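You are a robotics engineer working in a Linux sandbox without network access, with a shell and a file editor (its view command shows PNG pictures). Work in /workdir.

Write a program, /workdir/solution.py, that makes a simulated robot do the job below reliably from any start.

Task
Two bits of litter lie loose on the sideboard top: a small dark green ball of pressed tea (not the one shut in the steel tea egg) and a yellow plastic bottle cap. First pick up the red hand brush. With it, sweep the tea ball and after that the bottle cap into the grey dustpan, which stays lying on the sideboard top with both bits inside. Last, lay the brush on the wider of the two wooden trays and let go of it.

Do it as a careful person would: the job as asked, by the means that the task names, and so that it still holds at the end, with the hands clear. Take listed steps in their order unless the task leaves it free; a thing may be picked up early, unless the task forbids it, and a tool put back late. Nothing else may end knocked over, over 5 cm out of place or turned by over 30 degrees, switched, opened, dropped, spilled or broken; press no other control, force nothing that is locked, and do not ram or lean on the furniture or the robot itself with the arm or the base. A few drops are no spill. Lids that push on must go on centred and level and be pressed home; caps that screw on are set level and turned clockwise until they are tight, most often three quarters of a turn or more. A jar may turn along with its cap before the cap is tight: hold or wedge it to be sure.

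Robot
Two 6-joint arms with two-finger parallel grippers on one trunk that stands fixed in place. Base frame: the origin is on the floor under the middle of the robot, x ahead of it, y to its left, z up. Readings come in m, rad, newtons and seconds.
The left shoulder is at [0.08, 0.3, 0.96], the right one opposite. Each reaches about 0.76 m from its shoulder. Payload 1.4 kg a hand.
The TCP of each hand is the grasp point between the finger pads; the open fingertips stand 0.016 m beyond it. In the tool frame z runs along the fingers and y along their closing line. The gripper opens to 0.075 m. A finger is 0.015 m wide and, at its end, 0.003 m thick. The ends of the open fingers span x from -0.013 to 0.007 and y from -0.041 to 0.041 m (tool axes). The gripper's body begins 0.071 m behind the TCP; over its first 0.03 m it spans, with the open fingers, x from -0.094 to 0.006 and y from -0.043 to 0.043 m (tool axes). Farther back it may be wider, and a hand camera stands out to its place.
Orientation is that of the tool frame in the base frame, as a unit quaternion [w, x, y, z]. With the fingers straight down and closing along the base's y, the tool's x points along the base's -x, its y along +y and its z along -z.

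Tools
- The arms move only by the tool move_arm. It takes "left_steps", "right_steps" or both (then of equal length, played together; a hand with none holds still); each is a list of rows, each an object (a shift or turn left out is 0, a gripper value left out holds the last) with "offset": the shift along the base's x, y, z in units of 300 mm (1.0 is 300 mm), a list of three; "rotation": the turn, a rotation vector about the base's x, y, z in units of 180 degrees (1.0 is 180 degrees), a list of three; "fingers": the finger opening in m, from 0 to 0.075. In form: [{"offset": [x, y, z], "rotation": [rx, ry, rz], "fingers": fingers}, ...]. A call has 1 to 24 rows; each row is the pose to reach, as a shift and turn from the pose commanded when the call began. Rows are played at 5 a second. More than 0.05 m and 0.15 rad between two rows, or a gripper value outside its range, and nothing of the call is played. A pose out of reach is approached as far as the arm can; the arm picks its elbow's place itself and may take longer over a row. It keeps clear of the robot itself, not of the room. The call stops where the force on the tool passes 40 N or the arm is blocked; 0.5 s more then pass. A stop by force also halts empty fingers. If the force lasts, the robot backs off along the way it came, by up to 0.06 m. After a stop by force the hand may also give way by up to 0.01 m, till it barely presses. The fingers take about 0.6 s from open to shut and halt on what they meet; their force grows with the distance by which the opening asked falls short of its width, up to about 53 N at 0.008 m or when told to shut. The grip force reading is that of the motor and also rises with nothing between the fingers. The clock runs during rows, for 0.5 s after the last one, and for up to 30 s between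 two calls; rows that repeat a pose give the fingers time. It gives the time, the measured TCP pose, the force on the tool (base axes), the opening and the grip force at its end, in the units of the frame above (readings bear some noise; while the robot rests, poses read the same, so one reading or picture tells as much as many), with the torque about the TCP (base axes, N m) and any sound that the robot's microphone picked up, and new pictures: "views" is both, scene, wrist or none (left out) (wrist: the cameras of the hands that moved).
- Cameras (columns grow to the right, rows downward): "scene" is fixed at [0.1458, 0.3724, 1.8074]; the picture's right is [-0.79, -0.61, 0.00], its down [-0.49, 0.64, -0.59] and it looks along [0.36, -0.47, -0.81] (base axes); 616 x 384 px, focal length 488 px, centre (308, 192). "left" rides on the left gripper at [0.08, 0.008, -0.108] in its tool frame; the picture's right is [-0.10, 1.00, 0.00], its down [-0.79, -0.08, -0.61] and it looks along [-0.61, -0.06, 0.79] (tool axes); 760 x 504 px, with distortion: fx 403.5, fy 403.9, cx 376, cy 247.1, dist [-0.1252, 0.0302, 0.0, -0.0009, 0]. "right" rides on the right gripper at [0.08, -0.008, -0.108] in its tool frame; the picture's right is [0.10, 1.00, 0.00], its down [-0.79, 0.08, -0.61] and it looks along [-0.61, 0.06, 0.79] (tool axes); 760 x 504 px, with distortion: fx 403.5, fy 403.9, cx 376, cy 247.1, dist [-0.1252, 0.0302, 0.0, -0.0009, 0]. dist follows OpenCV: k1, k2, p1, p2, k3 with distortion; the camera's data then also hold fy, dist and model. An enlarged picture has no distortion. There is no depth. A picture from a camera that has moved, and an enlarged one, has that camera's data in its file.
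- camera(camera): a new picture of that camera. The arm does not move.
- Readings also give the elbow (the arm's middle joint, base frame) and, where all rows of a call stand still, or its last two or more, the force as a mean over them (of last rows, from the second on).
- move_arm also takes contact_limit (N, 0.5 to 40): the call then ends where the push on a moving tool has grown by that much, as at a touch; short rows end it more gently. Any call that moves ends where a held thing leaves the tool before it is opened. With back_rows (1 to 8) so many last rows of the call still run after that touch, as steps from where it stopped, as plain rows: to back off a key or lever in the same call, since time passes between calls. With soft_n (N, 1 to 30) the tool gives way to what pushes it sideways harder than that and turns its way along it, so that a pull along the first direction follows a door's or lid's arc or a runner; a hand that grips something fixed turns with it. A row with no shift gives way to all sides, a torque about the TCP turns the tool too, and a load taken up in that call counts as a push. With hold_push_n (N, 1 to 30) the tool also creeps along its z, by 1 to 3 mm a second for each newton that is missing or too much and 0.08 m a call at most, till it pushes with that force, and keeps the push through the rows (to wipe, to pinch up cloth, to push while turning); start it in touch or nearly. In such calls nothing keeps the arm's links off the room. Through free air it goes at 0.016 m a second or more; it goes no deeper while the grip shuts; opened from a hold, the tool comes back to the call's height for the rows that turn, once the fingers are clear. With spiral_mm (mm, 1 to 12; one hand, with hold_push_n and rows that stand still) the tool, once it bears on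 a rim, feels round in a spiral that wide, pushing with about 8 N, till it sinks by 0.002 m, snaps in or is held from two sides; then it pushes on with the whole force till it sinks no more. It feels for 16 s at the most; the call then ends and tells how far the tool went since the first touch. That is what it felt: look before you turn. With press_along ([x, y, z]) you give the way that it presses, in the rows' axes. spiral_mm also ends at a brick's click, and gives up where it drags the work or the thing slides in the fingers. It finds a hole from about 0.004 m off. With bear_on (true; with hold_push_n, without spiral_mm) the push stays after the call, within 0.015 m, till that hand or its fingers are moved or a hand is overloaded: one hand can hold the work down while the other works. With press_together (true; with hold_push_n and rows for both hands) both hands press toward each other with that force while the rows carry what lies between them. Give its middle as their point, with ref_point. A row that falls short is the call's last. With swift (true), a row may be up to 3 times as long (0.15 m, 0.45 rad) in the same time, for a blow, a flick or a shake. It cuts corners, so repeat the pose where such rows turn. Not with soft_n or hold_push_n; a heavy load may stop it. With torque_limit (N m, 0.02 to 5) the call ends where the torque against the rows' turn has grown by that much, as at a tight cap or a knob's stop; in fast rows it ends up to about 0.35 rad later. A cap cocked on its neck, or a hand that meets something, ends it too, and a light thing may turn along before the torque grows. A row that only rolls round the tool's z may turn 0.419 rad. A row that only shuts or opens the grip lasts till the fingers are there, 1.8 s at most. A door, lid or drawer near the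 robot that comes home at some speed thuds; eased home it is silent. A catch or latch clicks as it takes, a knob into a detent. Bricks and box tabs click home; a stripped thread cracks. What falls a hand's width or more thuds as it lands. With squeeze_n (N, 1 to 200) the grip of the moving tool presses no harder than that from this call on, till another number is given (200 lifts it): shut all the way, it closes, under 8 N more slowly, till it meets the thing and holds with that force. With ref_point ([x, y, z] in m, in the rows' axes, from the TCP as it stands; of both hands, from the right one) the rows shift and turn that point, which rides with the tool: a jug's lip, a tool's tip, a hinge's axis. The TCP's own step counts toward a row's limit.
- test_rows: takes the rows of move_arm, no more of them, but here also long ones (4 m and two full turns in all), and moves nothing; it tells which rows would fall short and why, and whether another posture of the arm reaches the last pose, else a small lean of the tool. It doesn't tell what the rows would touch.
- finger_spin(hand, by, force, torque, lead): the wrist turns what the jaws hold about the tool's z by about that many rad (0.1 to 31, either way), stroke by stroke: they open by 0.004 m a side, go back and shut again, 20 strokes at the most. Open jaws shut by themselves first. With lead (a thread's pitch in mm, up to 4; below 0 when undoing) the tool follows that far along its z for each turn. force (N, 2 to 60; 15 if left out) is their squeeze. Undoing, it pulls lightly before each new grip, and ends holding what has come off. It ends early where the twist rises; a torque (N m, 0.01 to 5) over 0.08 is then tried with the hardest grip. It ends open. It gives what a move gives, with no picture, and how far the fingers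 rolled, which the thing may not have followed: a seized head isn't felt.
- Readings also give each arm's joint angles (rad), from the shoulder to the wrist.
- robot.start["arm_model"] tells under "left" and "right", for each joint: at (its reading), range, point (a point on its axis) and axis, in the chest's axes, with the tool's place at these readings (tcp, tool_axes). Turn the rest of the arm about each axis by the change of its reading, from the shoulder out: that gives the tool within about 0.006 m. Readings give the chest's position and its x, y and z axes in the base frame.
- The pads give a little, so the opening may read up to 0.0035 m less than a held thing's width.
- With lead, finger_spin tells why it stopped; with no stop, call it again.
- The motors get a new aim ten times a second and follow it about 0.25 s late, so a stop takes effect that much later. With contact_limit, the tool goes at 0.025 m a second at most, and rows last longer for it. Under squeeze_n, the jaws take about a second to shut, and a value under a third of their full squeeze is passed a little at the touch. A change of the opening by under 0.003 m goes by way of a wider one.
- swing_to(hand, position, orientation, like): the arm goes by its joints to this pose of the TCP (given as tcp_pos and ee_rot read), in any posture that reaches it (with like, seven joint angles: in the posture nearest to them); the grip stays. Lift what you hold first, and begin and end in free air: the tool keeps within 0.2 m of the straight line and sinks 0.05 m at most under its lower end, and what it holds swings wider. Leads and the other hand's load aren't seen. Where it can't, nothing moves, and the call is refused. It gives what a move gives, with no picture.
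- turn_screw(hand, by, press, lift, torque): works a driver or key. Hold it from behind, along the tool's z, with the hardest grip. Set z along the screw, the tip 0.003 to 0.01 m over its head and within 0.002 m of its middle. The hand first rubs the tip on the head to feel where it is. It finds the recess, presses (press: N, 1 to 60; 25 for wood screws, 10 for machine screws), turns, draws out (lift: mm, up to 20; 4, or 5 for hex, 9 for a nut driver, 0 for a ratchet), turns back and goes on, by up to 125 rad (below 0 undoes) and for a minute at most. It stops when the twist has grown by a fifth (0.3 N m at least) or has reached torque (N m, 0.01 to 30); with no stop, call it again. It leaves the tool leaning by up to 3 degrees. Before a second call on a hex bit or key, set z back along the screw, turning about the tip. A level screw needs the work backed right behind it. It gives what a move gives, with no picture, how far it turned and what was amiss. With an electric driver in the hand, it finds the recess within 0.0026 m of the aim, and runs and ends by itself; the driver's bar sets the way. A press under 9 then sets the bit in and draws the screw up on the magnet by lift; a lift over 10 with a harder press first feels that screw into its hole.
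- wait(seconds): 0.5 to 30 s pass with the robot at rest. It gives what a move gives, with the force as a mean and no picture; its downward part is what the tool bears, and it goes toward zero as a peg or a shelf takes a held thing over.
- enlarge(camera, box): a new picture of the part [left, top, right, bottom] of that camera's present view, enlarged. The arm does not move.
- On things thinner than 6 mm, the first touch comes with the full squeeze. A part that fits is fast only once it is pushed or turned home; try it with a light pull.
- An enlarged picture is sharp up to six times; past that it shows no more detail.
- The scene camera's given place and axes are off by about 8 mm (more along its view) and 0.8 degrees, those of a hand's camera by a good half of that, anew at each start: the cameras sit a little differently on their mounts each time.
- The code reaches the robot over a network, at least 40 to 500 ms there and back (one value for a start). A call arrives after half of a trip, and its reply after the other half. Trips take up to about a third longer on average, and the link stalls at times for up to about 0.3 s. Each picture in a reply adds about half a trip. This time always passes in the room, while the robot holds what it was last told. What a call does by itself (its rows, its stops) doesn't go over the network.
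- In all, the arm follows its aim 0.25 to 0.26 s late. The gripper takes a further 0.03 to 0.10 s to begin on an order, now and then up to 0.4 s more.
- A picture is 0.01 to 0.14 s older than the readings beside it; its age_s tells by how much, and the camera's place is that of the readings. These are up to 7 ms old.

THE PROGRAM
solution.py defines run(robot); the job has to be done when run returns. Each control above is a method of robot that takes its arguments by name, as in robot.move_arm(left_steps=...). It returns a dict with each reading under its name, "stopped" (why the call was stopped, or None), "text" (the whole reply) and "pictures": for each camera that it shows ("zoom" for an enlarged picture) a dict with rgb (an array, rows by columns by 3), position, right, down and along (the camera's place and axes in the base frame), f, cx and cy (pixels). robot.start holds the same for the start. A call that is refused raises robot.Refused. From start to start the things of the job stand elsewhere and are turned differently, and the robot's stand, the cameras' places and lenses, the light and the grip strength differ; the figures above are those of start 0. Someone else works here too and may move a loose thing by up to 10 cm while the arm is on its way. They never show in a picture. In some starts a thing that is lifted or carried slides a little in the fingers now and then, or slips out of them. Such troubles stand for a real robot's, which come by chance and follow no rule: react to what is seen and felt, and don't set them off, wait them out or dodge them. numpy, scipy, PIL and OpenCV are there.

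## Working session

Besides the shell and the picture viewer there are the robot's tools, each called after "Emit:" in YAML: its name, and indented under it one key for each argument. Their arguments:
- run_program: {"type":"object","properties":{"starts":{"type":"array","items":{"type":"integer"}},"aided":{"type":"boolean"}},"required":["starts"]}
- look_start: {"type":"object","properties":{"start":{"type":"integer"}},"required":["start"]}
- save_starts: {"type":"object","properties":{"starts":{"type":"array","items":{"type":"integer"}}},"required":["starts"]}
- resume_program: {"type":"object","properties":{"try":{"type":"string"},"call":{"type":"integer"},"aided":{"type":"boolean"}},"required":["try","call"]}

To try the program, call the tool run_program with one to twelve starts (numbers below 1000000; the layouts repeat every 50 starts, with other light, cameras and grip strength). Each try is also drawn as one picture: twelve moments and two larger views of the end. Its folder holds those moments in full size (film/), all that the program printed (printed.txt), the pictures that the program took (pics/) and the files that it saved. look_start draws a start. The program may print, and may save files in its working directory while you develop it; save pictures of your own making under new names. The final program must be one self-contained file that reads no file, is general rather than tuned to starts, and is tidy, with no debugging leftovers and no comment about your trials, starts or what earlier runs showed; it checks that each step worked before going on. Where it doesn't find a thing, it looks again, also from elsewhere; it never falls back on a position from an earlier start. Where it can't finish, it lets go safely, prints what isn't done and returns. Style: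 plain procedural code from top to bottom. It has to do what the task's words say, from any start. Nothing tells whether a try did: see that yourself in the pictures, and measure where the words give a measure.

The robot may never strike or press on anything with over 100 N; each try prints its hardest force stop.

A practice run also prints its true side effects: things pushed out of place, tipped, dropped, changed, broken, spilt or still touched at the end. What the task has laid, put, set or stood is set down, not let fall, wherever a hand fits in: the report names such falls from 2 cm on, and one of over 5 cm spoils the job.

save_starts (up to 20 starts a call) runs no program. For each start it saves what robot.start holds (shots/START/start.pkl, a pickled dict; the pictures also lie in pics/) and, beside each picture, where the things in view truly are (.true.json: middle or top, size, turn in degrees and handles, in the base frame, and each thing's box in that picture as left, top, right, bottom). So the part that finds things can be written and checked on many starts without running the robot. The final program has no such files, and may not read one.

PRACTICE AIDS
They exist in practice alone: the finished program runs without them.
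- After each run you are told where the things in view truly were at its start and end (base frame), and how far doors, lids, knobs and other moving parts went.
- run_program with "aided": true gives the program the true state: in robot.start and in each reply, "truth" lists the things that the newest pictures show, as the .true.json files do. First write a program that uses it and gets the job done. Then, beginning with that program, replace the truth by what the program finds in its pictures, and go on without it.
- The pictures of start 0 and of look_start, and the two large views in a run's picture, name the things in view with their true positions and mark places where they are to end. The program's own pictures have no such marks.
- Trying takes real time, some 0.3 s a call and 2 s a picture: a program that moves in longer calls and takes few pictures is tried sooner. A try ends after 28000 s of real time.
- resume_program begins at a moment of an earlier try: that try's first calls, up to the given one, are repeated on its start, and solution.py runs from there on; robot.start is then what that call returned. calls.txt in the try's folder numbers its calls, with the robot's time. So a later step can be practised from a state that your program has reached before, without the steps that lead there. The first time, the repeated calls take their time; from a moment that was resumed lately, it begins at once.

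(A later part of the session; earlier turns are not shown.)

Emit:
resume_program:
  try: "016_start133"
  call: 86
  aided: true

```text
start 133: the program ran to its end; ended at 185 s after 62 calls; force stops 0; side effects: dustpan was pushed out of place; dustpan is still touched; hand brush is still touched; picture: runs/024_start133/film.png
truly, at the start (base frame, m): hand brush middle [0.492, 0.211, 0.889], turned -83.0 degrees; pressed tea nugget middle [0.674, 0.005, 0.859], turned 12.0 degrees; dustpan middle [0.64, -0.258, 0.882], turned 90.0 degrees; lid middle [0.57, -0.02, 0.856], turned -90.0 degrees; wide wooden tray middle [0.716, 0.183, 0.859], turned -172.0 degrees; middle left sideboard drawer middle [0.587, -0.289, 0.715], slid to 0.0 (shut 0.0, open 0.32); far left sideboard drawer middle [0.587, 0.194, 0.715], slid to 0.0 (shut 0.0, open 0.32)
truly, at the end (base frame, m): hand brush middle [0.477, -0.035, 0.937], turned -20.0 degrees; pressed tea nugget middle [0.674, 0.005, 0.859], turned 12.0 degrees; dustpan middle [0.51, -0.246, 0.882], turned 70.0 degrees; lid middle [0.569, -0.092, 0.868], turned 167.0 degrees; wide wooden tray middle [0.716, 0.183, 0.859], turned -172.0 degrees; middle left sideboard drawer middle [0.587, -0.289, 0.715], slid to 0.0 (shut 0.0, open 0.32); far left sideboard drawer middle [0.587, 0.194, 0.715], slid to 0.0 (shut 0.0, open 0.32); narrow wooden tray middle [0.852, -0.107, 0.859], turned -105.0 degrees
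truly, parts that move: middle left sideboard drawer slides from 0 (shut) to 320 (open) mm: 0 at the start, 0 to 0 on the way, 0 at the end; far left sideboard drawer slides from 0 (shut) to 320 (open) mm: 0 at the start, 0 to 0 on the way, 0 at the end
{tip:0.05}  | c13 t0 b29 f-1 q33 pan75 then 15,21 t0
{trace:1}  | c15 t0 b39 f0 q2 | c15 t0 b36 f0 q7 | c15 t0 b32 f0 q19 | c15 t0 b27 f0 q31 | c13 t12 b21 f5 q44 | c6 t43 b7 f12 q48 | c-57 t174 b-14 f5 q0 | c-57 t174 b-12 f9 q-22 | c-56 t174 b-17 f16 q-20 | c-56 t174 b-21 f13 q-25 | c-56 t174 b-27 f12 q-27 | c-61 t180 b-33 f11 q-27 | c-67 t180 b-40 f9 q-24 | c-73 t180 b-45 f7 q-21 then -73,28 t180
lost -0.007634208372732672 4.8315308142166894e-05 80
```

```bash
cd /workdir; ls; ls src dev; cat src/a_head.py src/b_geom.py
```

```text
__pycache__
core.py
dbg.py
dev
exp.py
kin.py
pics
queue.txt
runs
shots
solution.py
src
start0
vis.py
dev:
a.jpg
a.png
b.jpg
build.sh
cal.pkl
cal.py
cams0.pkl
col.py
data.py
fit.py
geom.py
geom2.py
m0.jpg
m1.jpg
m2.jpg
m3.jpg
mont.py
ortho.py
ref010_start56.png
ref011_start122.png
ref011_start18.png
ref011_start4.png
ref011_start51.png
reg1.py
reg2.pkl
reg2.py
stiff.py
summ.py
t1.py
t2.py
t3.py
t4.py
t5.py
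t6.py
tips.py

src:
a_head.py
b_geom.py
c_vision.py
d_motion.py
e_survey.py
g_brush.py
h_pan.py
"""Sweep the tea ball, then the bottle cap, into the dustpan; lay the brush on the wide tray.

The left hand works the brush while the right hand steadies the dustpan by its back wall.
The arms' readings are off, so arms and cameras are first calibrated against each other on
the leaf pattern of the sideboard top. Poses are 4 x 4 matrices in the base frame; a "place"
is (x, y, yaw) on the sideboard top. Lengths are in metres, angles in radians.
"""
import cv2
import numpy as np
from scipy.optimize import least_squares
from scipy.spatial.transform import Rotation

TOP = 0.85                      # height of the sideboard top

# The arms.
SIDE = {"left": 1, "right": -1}
UPPER_ARM, FOREARM, WRIST, ELBOW_BEND = 0.264, 0.2522, 0.074, 0.2405
WRIST_TO_TCP = np.array([0.044, 0, 0.1665])
JOINT_LOW = np.array([-2.5, -1.5, 0.56, -1.49, -1.49, -2.02])
JOINT_HIGH = np.array([2.5, 2.0, 3.0, 1.49, 1.49, 2.02])
STIFFNESS = np.array([100, 100, 100, 13, 13, 13])               # N m / rad
FRICTION_LAG = np.array([0.004, 0.011, 0.011, 0.012, 0.006, 0.003])
SAG = np.array([0, 0.0006, 0.0003, 0.004, 0.003, 0])            # rad / N m, unseen by the motors
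HAND_WEIGHT = 15.0

# Expected size of the errors: the scene camera's mount, then for each arm its joint offsets,
# the mount of its foot and the mount of its camera.
ARM_ERRORS = np.repeat([0.012, 0.05, 0.003, 0.003, 0.002, 0.005], 3)
ERRORS = np.r_[np.repeat([0.006, 0.01], 3), ARM_ERRORS, ARM_ERRORS]
ARM_PART = {"left": slice(6, 24), "right": slice(24, 42)}

# Where to look: circles (centre, radius) to enlarge, and hand poses (x, y, height, yaw, tilt, lean).
SCENE_CIRCLES = [((0.6, 0.22), 0.29), ((0.58, -0.3), 0.26), ((0.55, -0.02), 0.19)]
LOOKOUTS = {"right": [(0.44, -0.42, 0.15, 0.0, 0.3, 0.0), (0.42, -0.2, 0.15, 0.3, 0.0, 0.0),
                      (0.48, -0.1, 0.15, 1.3, 0.0, 0.0), (0.5, -0.05, 0.18, 0.5, 0.3, -0.3),
                      (0.42, -0.08, 0.14, 0.4, 0.45, 0.3), (0.45, -0.05, 0.15, -0.6, 0.0, 0.0)],
            "left": [(0.4, 0.25, 0.15, 0.0, 0.0, 0.0), (0.42, 0.0, 0.15, 0.3, 0.1, 0.0),
                     (0.38, 0.02, 0.14, -0.1, 0.55, 0.0), (0.42, -0.08, 0.15, -0.3, 0.4, -0.3),
                     (0.45, 0.05, 0.15, -0.4, 0.2, 0.35), (0.5, 0.12, 0.15, -1.57, 0.3, 0.0),
                     (0.45, 0.28, 0.15, -1.4, 0.5, 0.0)]}

# The brush, from the point of the top under its middle, with x toward its head. Its red parts
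# are given by cross-sections (x, half width, bottom, top).
BRUSH_PARTS = [[(-0.017, 0.0177, 0.046, 0.059), (0.107, 0.0177, 0.046, 0.059), (0.138, 0.0133, 0.046, 0.059)],
               [(-0.142, 0.008, 0.062, 0.072), (-0.13, 0.01, 0.059, 0.075), (-0.07, 0.0113, 0.054, 0.072),
                (0.005, 0.0095, 0.049, 0.064)]]
HANDLE_HEIGHT = 0.063
BRUSH_WEIGHT = 2.2
BRISTLES = (-0.012, 0.14, 0.024)                # from x, to x, half width

# The dustpan, from the middle of its lip's edge, with x out of its mouth.
PAN_LIP, PAN_DEPTH, PAN_HANDLE, PAN_HALF, PAN_HEIGHT = 0.047, 0.218, 0.343, 0.1235, 0.048

TRAYS = {"wide tray": (0.15, 0.094), "narrow tray": (0.15, 0.07)}       # half length, half width
TRAY_RIM, TRAY_FLOOR = 0.018, 0.008
BIT_RADIUS = {"tea ball": 0.013, "bottle cap": 0.016}

CARRY = 0.05                    # height of the bristles while the brush is carried


class Trouble(Exception):
    """A step cannot be done."""


class Interrupted(Exception):
    """A move was stopped on its way."""


# ---------------------------------------------------------------- poses and arm geometry

def pose(shift=(0, 0, 0), turn=(0, 0, 0)):
    matrix = np.eye(4)
    matrix[:3, :3] = cv2.Rodrigues(np.array(turn, float))[0]
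    matrix[:3, 3] = shift
    return matrix


def turn_of(matrix):
    return Rotation.from_matrix(matrix[:3, :3]).as_rotvec()


def on_top(place, height=0.0):
    """The pose of a place, or the poses of an array of places."""
    x, y, yaw = np.moveaxis(np.asarray(place, float), -1, 0)
    matrix = np.zeros(x.shape + (4, 4)) + np.eye(4)
    matrix[..., 0, 0] = matrix[..., 1, 1] = np.cos(yaw)
    matrix[..., 1, 0], matrix[..., 0, 1] = np.sin(yaw), -np.sin(yaw)
    matrix[..., 0, 3], matrix[..., 1, 3], matrix[..., 2, 3] = x, y, TOP + height
    return matrix


def place_of(matrix):
    return np.array([matrix[0, 3], matrix[1, 3], np.arctan2(matrix[1, 0], matrix[0, 0])])


def apply(matrix, points):
    return np.atleast_2d(points) @ np.swapaxes(matrix[..., :3, :3], -1, -2) + matrix[..., None, :3, 3]


def seen_from(place, points):
    """Points (x, y) of the top in the axes of a place, or of each of an array of places."""
    place = np.asarray(place)[..., None, :]
    dx, dy = np.moveaxis(np.atleast_2d(points)[:, :2] - place[..., :2], -1, 0)
    cos, sin = np.cos(place[..., 2]), np.sin(place[..., 2])
    return cos * dx + sin * dy, cos * dy - sin * dx


def wrap(angle):
    return (angle + np.pi) % (2 * np.pi) - np.pi


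def combinations(*values):
    return np.stack(np.meshgrid(*values, indexing="ij"), -1).reshape(-1, len(values))


def arm_frames(hand, joints):
    """The frames of the six joints and, last, of the TCP."""
    links = [([0.06, 0.3 * SIDE[hand], 0.96], [0, 0, joints[0]]),
             ([0.02, 0, 0], [0, joints[1], 0]),
             ([0, 0, UPPER_ARM], [0, joints[2] - ELBOW_BEND, 0]),
             ([0, 0, FOREARM], [0, joints[3] + ELBOW_BEND, 0]),
             ([0, 0, WRIST], [-joints[4], 0, 0]),
             ([0, 0, 0], [0, 0, joints[5]]),
             (WRIST_TO_TCP, [0, 0, 0])]
    frames = [np.eye(4)]
    for shift, turn in links:
        frames.append(frames[-1] @ pose(shift, turn))
    return np.array(frames[1:])


def arm_joints(hand, tool):
    """The joint angles for a tool pose, or for an array of poses; out of reach the arm is straight."""
    wrist = tool[..., :3, 3] - tool[..., :3, :3] @ WRIST_TO_TCP - [0.06, 0.3 * SIDE[hand], 0.96]
    yaw = np.arctan2(wrist[..., 1], wrist[..., 0])
    cos, sin = np.cos(yaw)[..., None], np.sin(yaw)[..., None]
    outward = cos * tool[..., 0, :3] + sin * tool[..., 1, :3]
    sideways = cos * tool[..., 1, :3] - sin * tool[..., 0, :3]
    pitch = np.arctan2(outward[..., 2], tool[..., 2, 2]) % (2 * np.pi)
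    ahead = np.hypot(wrist[..., 0], wrist[..., 1]) - 0.02 - WRIST * np.sin(pitch)
    above = wrist[..., 2] - WRIST * np.cos(pitch)
    stretch = (ahead ** 2 + above ** 2 - UPPER_ARM ** 2 - FOREARM ** 2) / (2 * UPPER_ARM * FOREARM)
    bend = np.arccos(np.clip(stretch, -1, 1))
    shoulder = np.arctan2(ahead, above) - np.arctan2(FOREARM * np.sin(bend), UPPER_ARM + FOREARM * np.cos(bend))
    elbow = bend + ELBOW_BEND
    return np.stack([yaw, shoulder, elbow, pitch - shoulder - elbow, np.arcsin(np.clip(sideways[..., 2], -1, 1)),
                     np.arctan2(sideways[..., 0], sideways[..., 1])], -1)


def torques(frames, point, force):
    """The joint torques made by a force (base axes) at a point given in the tool frame."""
    axes = np.array([frame[:3, axis] for frame, axis in zip(frames, (2, 1, 1, 1, 0, 2))])
    axes[4] *= -1
    return np.sum(np.cross(apply(frames[-1], point) - frames[:6, :3, 3], force) * axes, 1)


def sag(hand, joints):
    return SAG * torques(arm_frames(hand, joints), [-0.04, 0, -0.115], [0, 0, -HAND_WEIGHT])


def read_pose(reply, hand):
    turn = Rotation.from_quat(np.roll(reply[hand + "_ee_rot"], -1)).as_rotvec()
    return pose(reply[hand + "_tcp_pos"], turn)


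def true_tool(errors, hand, sagged_joints):
    arm = errors[ARM_PART[hand]]
    foot = np.array([0.06, 0.3 * SIDE[hand], 0.9])
    return pose(foot + arm[6:9], arm[9:12]) @ pose(-foot) @ arm_frames(hand, sagged_joints + arm[:6])[-1]


def joints_for(errors, hand, tool):
    """The joint readings at which the tool truly has this pose, sag aside."""
    arm = errors[ARM_PART[hand]]
    foot = np.array([0.06, 0.3 * SIDE[hand], 0.9])
    return arm_joints(hand, pose(foot, -arm[9:12]) @ pose(-foot - arm[6:9]) @ tool) - arm[:6]


def joint_room(errors, hand, tool):
    """How far the joints stay from their ends at a pose; below zero it is out of reach."""
    joints = joints_for(errors, hand, tool)
    return np.minimum(joints - JOINT_LOW, JOINT_HIGH - joints).min(-1)


def within_limits(joints):
    """The nearest joint angles inside the limits; a straight arm is drawn back along itself."""
    too_straight = max(0, JOINT_LOW[2] - joints[2])
    return np.clip(joints + too_straight * np.array([0, -0.5, 1, -0.5, 0, 0]), JOINT_LOW, JOINT_HIGH)


def hand_pose(point, yaw=0.0, tilt=0.0, lean=0.0):
    """Fingers down at a point, then tilted to point ahead, leant sideways and turned by yaw."""
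    return pose(point, [0, 0, yaw]) @ pose(turn=[lean, 0, 0]) @ pose(turn=[0, np.pi - tilt, 0])


# ---------------------------------------------------------------- cameras and calibration

def make_view(reply, name, picture):
    """A picture with its lens and its camera's pose as read (of a hand camera: in the tool frame)."""
    camera = pose(picture["position"])
    axes = np.column_stack([picture["right"], picture["down"], picture["along"]])
    camera[:3, :3] = Rotation.from_matrix(axes).as_matrix()
    view = {"name": name, "rgb": picture["rgb"], "mount": camera,
            "dist": np.array(picture.get("dist", np.zeros(5)), float),
            "lens": np.array([[picture["f"], 0, picture["cx"] - 0.5],
                              [0, picture.get("fy", picture["f"]), picture["cy"] - 0.5], [0, 0, 1]])}
    if name in SIDE:
        joints = arm_joints(name, read_pose(reply, name))
        view["mount"] = np.linalg.inv(arm_frames(name, joints)[-1]) @ camera
        view["joints"] = joints + sag(name, joints)
    return view


def true_camera(errors, view):
    if view["name"] == "scene":
        return view["mount"] @ pose(errors[:3], errors[3:6])
    arm = errors[ARM_PART[view["name"]]]
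    return true_tool(errors, view["name"], view["joints"]) @ view["mount"] @ pose(arm[12:15], arm[15:18])


def project(view, camera, points):
    """The pixels of points; those far outside the field of view get a negative one."""
    local = (points - camera[:3, 3]) @ camera[:3, :3]
    flat = local[..., :2] / np.maximum(local[..., 2:], 1e-3)
    radius2 = np.sum(flat * flat, -1, keepdims=True)
    k1, k2, p1, p2, k3 = view["dist"]
    skew = np.array([p2, p1])
    flat = flat * (1 + radius2 * (k1 + radius2 * (k2 + radius2 * k3)) + 2 * (flat @ skew)[..., None]) + radius2 * skew
    return np.where(radius2 < 2.5, flat * np.diag(view["lens"])[:2] + view["lens"][:2, 2], -100)


def sample(view, image, points, outside=0.0):
    """An image's values at a two-dimensional array of points."""
    pixels = project(view, view["camera"], points).astype(np.float32)
    return cv2.remap(image, pixels, None, cv2.INTER_LINEAR, borderValue=(outside,) * 3)


def top_grid(step, height=0.0, x=(0.3, 0.85), y=(-0.62, 0.46)):
    xs, ys = np.arange(*x, step), np.arange(*y, step)
    return combinations(xs, ys, [TOP + height]).reshape(len(xs), len(ys), 3)


def leaf_pattern(view, grid):
    """The top seen from above, as red over blue, in which the painted leaves stand out."""
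    rgb = cv2.GaussianBlur(sample(view, view["rgb"].astype(np.float32), grid, np.nan), (0, 0), 1.0) + 6
    return np.log(rgb[..., 0] / rgb[..., 2])


def match_leaves(view, grid, mosaic, reach, half):
    """Points of the scene camera's mosaic and the pixels where a hand's picture shows the same."""
    pattern = leaf_pattern(view, grid)
    step, edge = grid[1, 0, 0] - grid[0, 0, 0], reach + half
    found, expected = [], []
    for i in range(edge, grid.shape[0] - edge, 12):
        for j in range(edge, grid.shape[1] - edge, 12):
            patch = pattern[i - half:i + half + 1, j - half:j + half + 1]
            if not patch.std() > 0.15:
                continue
            fit = cv2.matchTemplate(mosaic[i - edge:i + edge + 1, j - edge:j + edge + 1], patch, cv2.TM_CCOEFF_NORMED)
            _, best, _, (b, a) = cv2.minMaxLoc(fit)
            if best < 0.85 or min(a, b) < 3 or max(a, b) > 2 * reach - 3:
                continue
            around = fit[a - 3:a + 4, b - 3:b + 4]
            if max(around[::6].max(), around[:, ::6].max()) > best - 0.05:
                continue
            before, after = around[[2, 3], [3, 2]], around[[4, 3], [3, 4]]
            peak = np.array([a, b]) - reach + 0.5 * (before - after) / (before + after - 2 * best - 1e-9)
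            found.append(grid[i, j] + np.r_[peak * step, 0])
            expected.append(grid[i, j])
    return np.reshape(found, (-1, 3)), project(view, view["camera"], np.reshape(expected, (-1, 3)))


def register(view, grid, mosaic):
    """The matches between a hand's picture and the mosaic that agree on one camera pose, or None."""
    view = dict(view)
    for reach, half in ((50, 20), (12, 14), (5, 12)):
        points, pixels = match_leaves(view, grid, mosaic, reach, half)
        if len(points) < 8:
            return None

        def misfit(change):
            camera = view["camera"] @ pose(change[:3], change[3:])
            return np.r_[(project(view, camera, points) - pixels).ravel(), change[:3] / 0.02, change[3:] / 0.1]

        fit = least_squares(misfit, np.zeros(6), loss="soft_l1", f_scale=2)
        fit = least_squares(misfit, fit.x, loss="cauchy", f_scale=1.5)
        view["camera"] = view["camera"] @ pose(fit.x[:3], fit.x[3:])
    good = np.flatnonzero(np.linalg.norm(fit.fun[:-6].reshape(-1, 2), axis=1) < 2)
    if len(good) < max(20, 0.7 * len(points)):
        return None
    good = good[np.linspace(0, len(good) - 1, 20).astype(int)]
    return points[good], pixels[good]


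def fit_errors(errors, scene, matches):
    """The errors of arms and cameras under which all matched pictures agree on the top."""
    def misfit(scaled):
        eye = true_camera(scaled * ERRORS, scene)
        parts = [scaled]
        for view, points, pixels in matches:
            rays = apply(eye @ np.linalg.inv(scene["mount"]), points) - eye[:3, 3]
            on_plane = eye[:3, 3] + rays * (TOP - eye[2, 3]) / rays[:, 2:]
            parts.append((project(view, true_camera(scaled * ERRORS, view), on_plane) - pixels).ravel() / 5)
        return np.concatenate(parts)

    return least_squares(misfit, errors / ERRORS, loss="soft_l1", f_scale=3, max_nfev=12).x * ERRORS
```

```bash
cd /workdir; cat src/c_vision.py
```

```text
# ---------------------------------------------------------------- finding things in views

def ramp(values, zero, one):
    return np.clip((values - zero) / (one - zero), 0, 1)


def teal_of(views):
    """The colour that the top's paint has in one camera's views."""
    grid = top_grid(0.01, 0, (0.4, 0.72), (-0.1, 0.3))
    rgb = np.concatenate([sample(view, view["rgb"], grid).reshape(-1, 3) for view in views]).astype(np.float32)
    red, green, blue = rgb.T
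    return np.median(rgb[(green > red) & (blue > 0.65 * green) & (green > 15)], axis=0)


def add_colours(view, teal):
    """Give a view one image for each thing, telling how like that thing each pixel is."""
    rgb = cv2.GaussianBlur(view["rgb"].astype(np.float32), (0, 0), 1.0)
    red, green, blue = np.moveaxis(np.log(rgb / teal + 0.05), -1, 0)
    redness, yellowness = red - green, green - blue
    view["brush"] = ramp(redness, 0.3, 0.6) * ramp(0.45 * redness - yellowness, 0.05, 0.25) * ramp(red, 0.1, 0.6)
    view["dustpan"] = ramp(np.minimum(red, blue), 0.2, 1.0)
    view["tray"] = ramp(red, 0.3, 1.0) * ramp(yellowness, 0.6, 0.9) * ramp(redness, 0.45, 0.6)
    view["bottle cap"] = ramp(green, 0.6, 0.9) * ramp(yellowness, 0.45, 0.75) * ramp(abs(redness - 0.4), 0.22, 0.15)
    view["tea ball"] = (ramp(abs(yellowness - redness - 0.38), 0.28, 0.12) * ramp(abs(redness - 0.12), 0.2, 0.1)
                        * ramp(abs(green - 0.3), 0.7, 0.3))
    view["grey"] = ramp(np.hypot(redness - 0.2, yellowness - 0.05), 0.25, 0.15) * ramp(redness, 0.04, 0.1)
    view["wood"] = ramp(yellowness, 0.3, 0.7)


def find_bit(views, name):
    """The place of the spot of a bit's colour and size that the views show best."""
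    grid = top_grid(0.002, 0.011, y=(-0.55, 0.3))
    distance = 0.002 * np.hypot(*np.mgrid[-16:17, -16:17])
    core, ring = distance < 0.65 * BIT_RADIUS[name], abs(distance - 1.9 * BIT_RADIUS[name]) < 0.002
    spot = (core / core.sum() - ring / ring.sum()).astype(np.float32)
    scores = np.array([cv2.filter2D(sample(view, view[name], grid), -1, spot) for view in views])
    total = cv2.GaussianBlur(np.sum(np.maximum(scores, 0) ** 4, axis=0) ** 0.25, (0, 0), 1)
    best = np.unravel_index(np.argmax(total), total.shape)
    DBG['s']=total[best]; DBG['t']=total
    return np.r_[grid[best][:2], 0] if total[best] > 0.5 else None


def edges_along(corners, spacing=0.02):
    """Points along a line that has a thing on its left, and the ways out of the thing there."""
    points, ways = [], []
    for start, end in zip(np.array(corners[:-1]), np.array(corners[1:])):
        length = np.linalg.norm((end - start)[:2])
        count = int(length / spacing) + 1
        points += [start + (end - start) * (k + 0.5) / count for k in range(count)]
        ways += [np.cross(end - start, [0, 0, 1]) / length] * count
    return np.stack([points, ways], 1)


def tray_outline(name, count=32):
    angles = np.linspace(0, 2 * np.pi, count + 1)
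    circle = np.c_[np.cos(angles), np.sin(angles)]
    return np.c_[np.sign(circle) * abs(circle) ** 0.7 * TRAYS[name], np.full(count + 1, TRAY_RIM)]


def edges_of(name):
    if name in TRAYS:
        return edges_along(tray_outline(name), 0.1)
    if name == "brush":
        half = [(-0.142, 0.012, 0.067), (-0.025, 0.012, 0.059), (-0.015, 0.019, 0.053), (0.138, 0.018, 0.053)]
        return edges_along(half[:1] + [(x, -y, z) for x, y, z in half] + half[::-1])
    half = [(-PAN_HANDLE, 0.013, 0.054), (-PAN_DEPTH, 0.013, 0.048), (-PAN_DEPTH, PAN_HALF, PAN_HEIGHT),
            (-0.165, PAN_HALF, PAN_HEIGHT), (-PAN_LIP, PAN_HALF, 0.018)]
    return np.concatenate([edges_along([(x, -y, z) for x, y, z in half], 0.03), edges_along(half[::-1], 0.03),
                           edges_along([(-PAN_LIP, -0.11, 0.007), (-PAN_LIP, 0.11, 0.007)], 0.016)])


def edge_contrast(views, name, places, gap):
    """For each place and view, how much more the inside of a thing's outline is like it than the outside."""
    edges = edges_of(name)
    pairs = np.concatenate([edges[:, 0] - gap * edges[:, 1], edges[:, 0] + gap * edges[:, 1]])
    points = apply(on_top(places), pairs)
    colour = "tray" if name in TRAYS else name
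    signs = np.repeat([1, -1], len(edges)) / len(edges)
    return np.array([sample(view, view[colour], points) @ signs for view in views]).T


def find_outline(views, name, centre=(0.55, 0), nearest=0.0, farthest=0.55):
    """The place, so far from a centre, where the outline of the brush, the dustpan or a tray fits best."""
    edges, step = edges_of(name), 0.005
    grid = top_grid(step, edges[:, 0, 2].mean(), (0.15, 1.1), (-0.75, 0.65))
    colour = "tray" if name in TRAYS else name
    above = np.sqrt(np.sum([sample(view, view[colour], grid) ** 2 for view in views], axis=0))
    distance = np.linalg.norm(grid[..., :2] - centre[:2], axis=-1)
    allowed, guesses = (nearest <= distance) & (distance <= farthest), []
    for yaw in np.arange(-np.pi, np.pi, 0.1):
        kernel = np.zeros((161, 161), np.float32)
        for sign in (1, -1):
            cells = apply(on_top([0, 0, yaw]), edges[:, 0] - sign * 0.012 * edges[:, 1]) / step + 80.5
            np.add.at(kernel, tuple(cells[:, :2].astype(int).T), sign)
        scores = cv2.filter2D(cv2.blur(above, (3, 3)), -1, kernel, borderType=cv2.BORDER_CONSTANT)
        guesses.append(np.r_[grid[allowed][np.argmax(scores[allowed]), :2], yaw])
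    places = np.array(guesses)
    for gap, kept in ((0.016, 64), (0.012, 16), (0.008, 8), (0.005, 2), (0.003, 1), (0.002, 1)):
        steps = combinations(*[np.linspace(-gap, gap, 5)] * 3) * [1, 1, 5]
        places = (places[:kept, None] + steps).reshape(-1, 3)
        scores = edge_contrast(views, name, places, max(gap, 0.003))
        places = places[np.argsort(-np.sum(scores * abs(scores), 1))]
    DBG['s']=edge_contrast(views, name, places[:1], 0.006)[0]
    return places[0] if edge_contrast(views, name, places[:1], 0.006).max() > 0.25 else None


def brush_corners():
    """The corners of each red part, with its long edges bevelled."""
    return [np.array([(x, side * y, z) for x, half, low, high in part for side in (1, -1)
                      for y, z in ((half - 0.004, low), (half, low + 0.004), (half, high - 0.004), (half - 0.004, high))])
            for part in BRUSH_PARTS]


def red_outline(view, brush):
    """Pixels on the outline of the red near a guess of the brush, and whether a hand may hide more there."""
    near = np.zeros(view["brush"].shape, np.uint8)
    corners = project(view, view["camera"], apply(brush, combinations(np.linspace(-0.16, 0.16, 17), [-0.035, 0.035], [0.025, 0.095])))
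    if np.sum(corners[:, 0] != -100) < 3:
        return np.zeros((0, 2)), np.zeros(0, bool)
    cv2.fillConvexPoly(near, cv2.convexHull(corners[corners[:, 0] != -100].astype(np.int32)), 1)
    red = cv2.morphologyEx((view["brush"] > 0.5).astype(np.uint8), cv2.MORPH_OPEN, np.ones((3, 3)))
    lines = cv2.findContours(red * near, cv2.RETR_EXTERNAL, cv2.CHAIN_APPROX_NONE)[0]
    pixels = np.concatenate([np.zeros((0, 2), int)] + [line[:, 0] for line in lines if cv2.contourArea(line) > 150])
    pixels = pixels[::len(pixels) // 150 + 1]
    hiding = np.pad(((view["grey"] > 0.5) | (near == 0))[1:-1, 1:-1], 1, constant_values=True)
    return pixels, cv2.dilate(hiding.astype(np.uint8), np.ones((7, 7)))[pixels[:, 1], pixels[:, 0]] > 0


def outside(pixels, corners):
    """How far pixels lie outside the convex hull of some corners."""
    hull = corners[cv2.convexHull(corners.astype(np.float32), returnPoints=False)[:, 0]]
    sides = np.roll(hull, -1, 0) - hull
    normals = sides[:, ::-1] * [1, -1] / (np.linalg.norm(sides, axis=1, keepdims=True) + 1e-9)
    return np.max(pixels @ normals.T - np.sum(hull * normals, 1), axis=1)


def fit_brush(views, brush, doubt, pivot=0.0):
    """Fit a guess of the brush's pose to its red outline; doubt is the likely shift and turn about
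    a point of the handle. Returns the pose and how many pixels of the outline agree with it."""
    parts, centre = brush_corners(), np.array([pivot, 0, HANDLE_HEIGHT])
    outlines = [(view, *red_outline(view, brush)) for view in views]

    def moved(change):
        return brush @ pose(centre + (change * doubt)[:3], (change * doubt)[3:]) @ pose(-centre)

    def misfit(change):
        guess, misses = moved(change), [change]
        for view, pixels, hidden in outlines:
            miss = np.min([outside(pixels, project(view, view["camera"], apply(guess, part))) for part in parts], 0)
            distance = np.linalg.norm(apply(brush, centre) - view["camera"][:3, 3])
            misses.append(np.where(hidden & (miss < 0), 0.2, 1) * miss / (1 + 0.002 * view["lens"][0, 0] / distance))
        return np.concatenate(misses)

    fit = least_squares(misfit, np.zeros(6), loss="soft_l1", max_nfev=20)
    fit = least_squares(misfit, fit.x, loss="cauchy", max_nfev=20)
    DBG['o']=outlines
    return moved(fit.x), np.sum(abs(fit.fun[6:]) < 1)


def find_brush(views):
    """The pose of the brush as it stands on its bristles."""
    place = find_outline(views, "brush")
    if place is None:
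        return None
    doubt = np.array([0.02, 0.02, 0.002, 0.01, 0.01, 0.1])
    brush, agreeing = max((fit_brush(views, on_top(place + [0, 0, flip]), doubt) for flip in (0, np.pi)), key=lambda fit: fit[1])
    return brush if agreeing > 60 else None


def find_front_edge(views):
    """The x at which the top's wooden front rim begins."""
    grid = top_grid(0.002, 0, (0.2, 0.6), (-0.3, 0.3))
    wood = np.sum([np.median(sample(view, view["wood"], grid), axis=1) for view in views], axis=0)
    return grid[np.argmax(np.correlate(wood, [-1] * 5 + [1] * 10 + [-1] * 5)) + 5, 0, 0]
DBG={}
```

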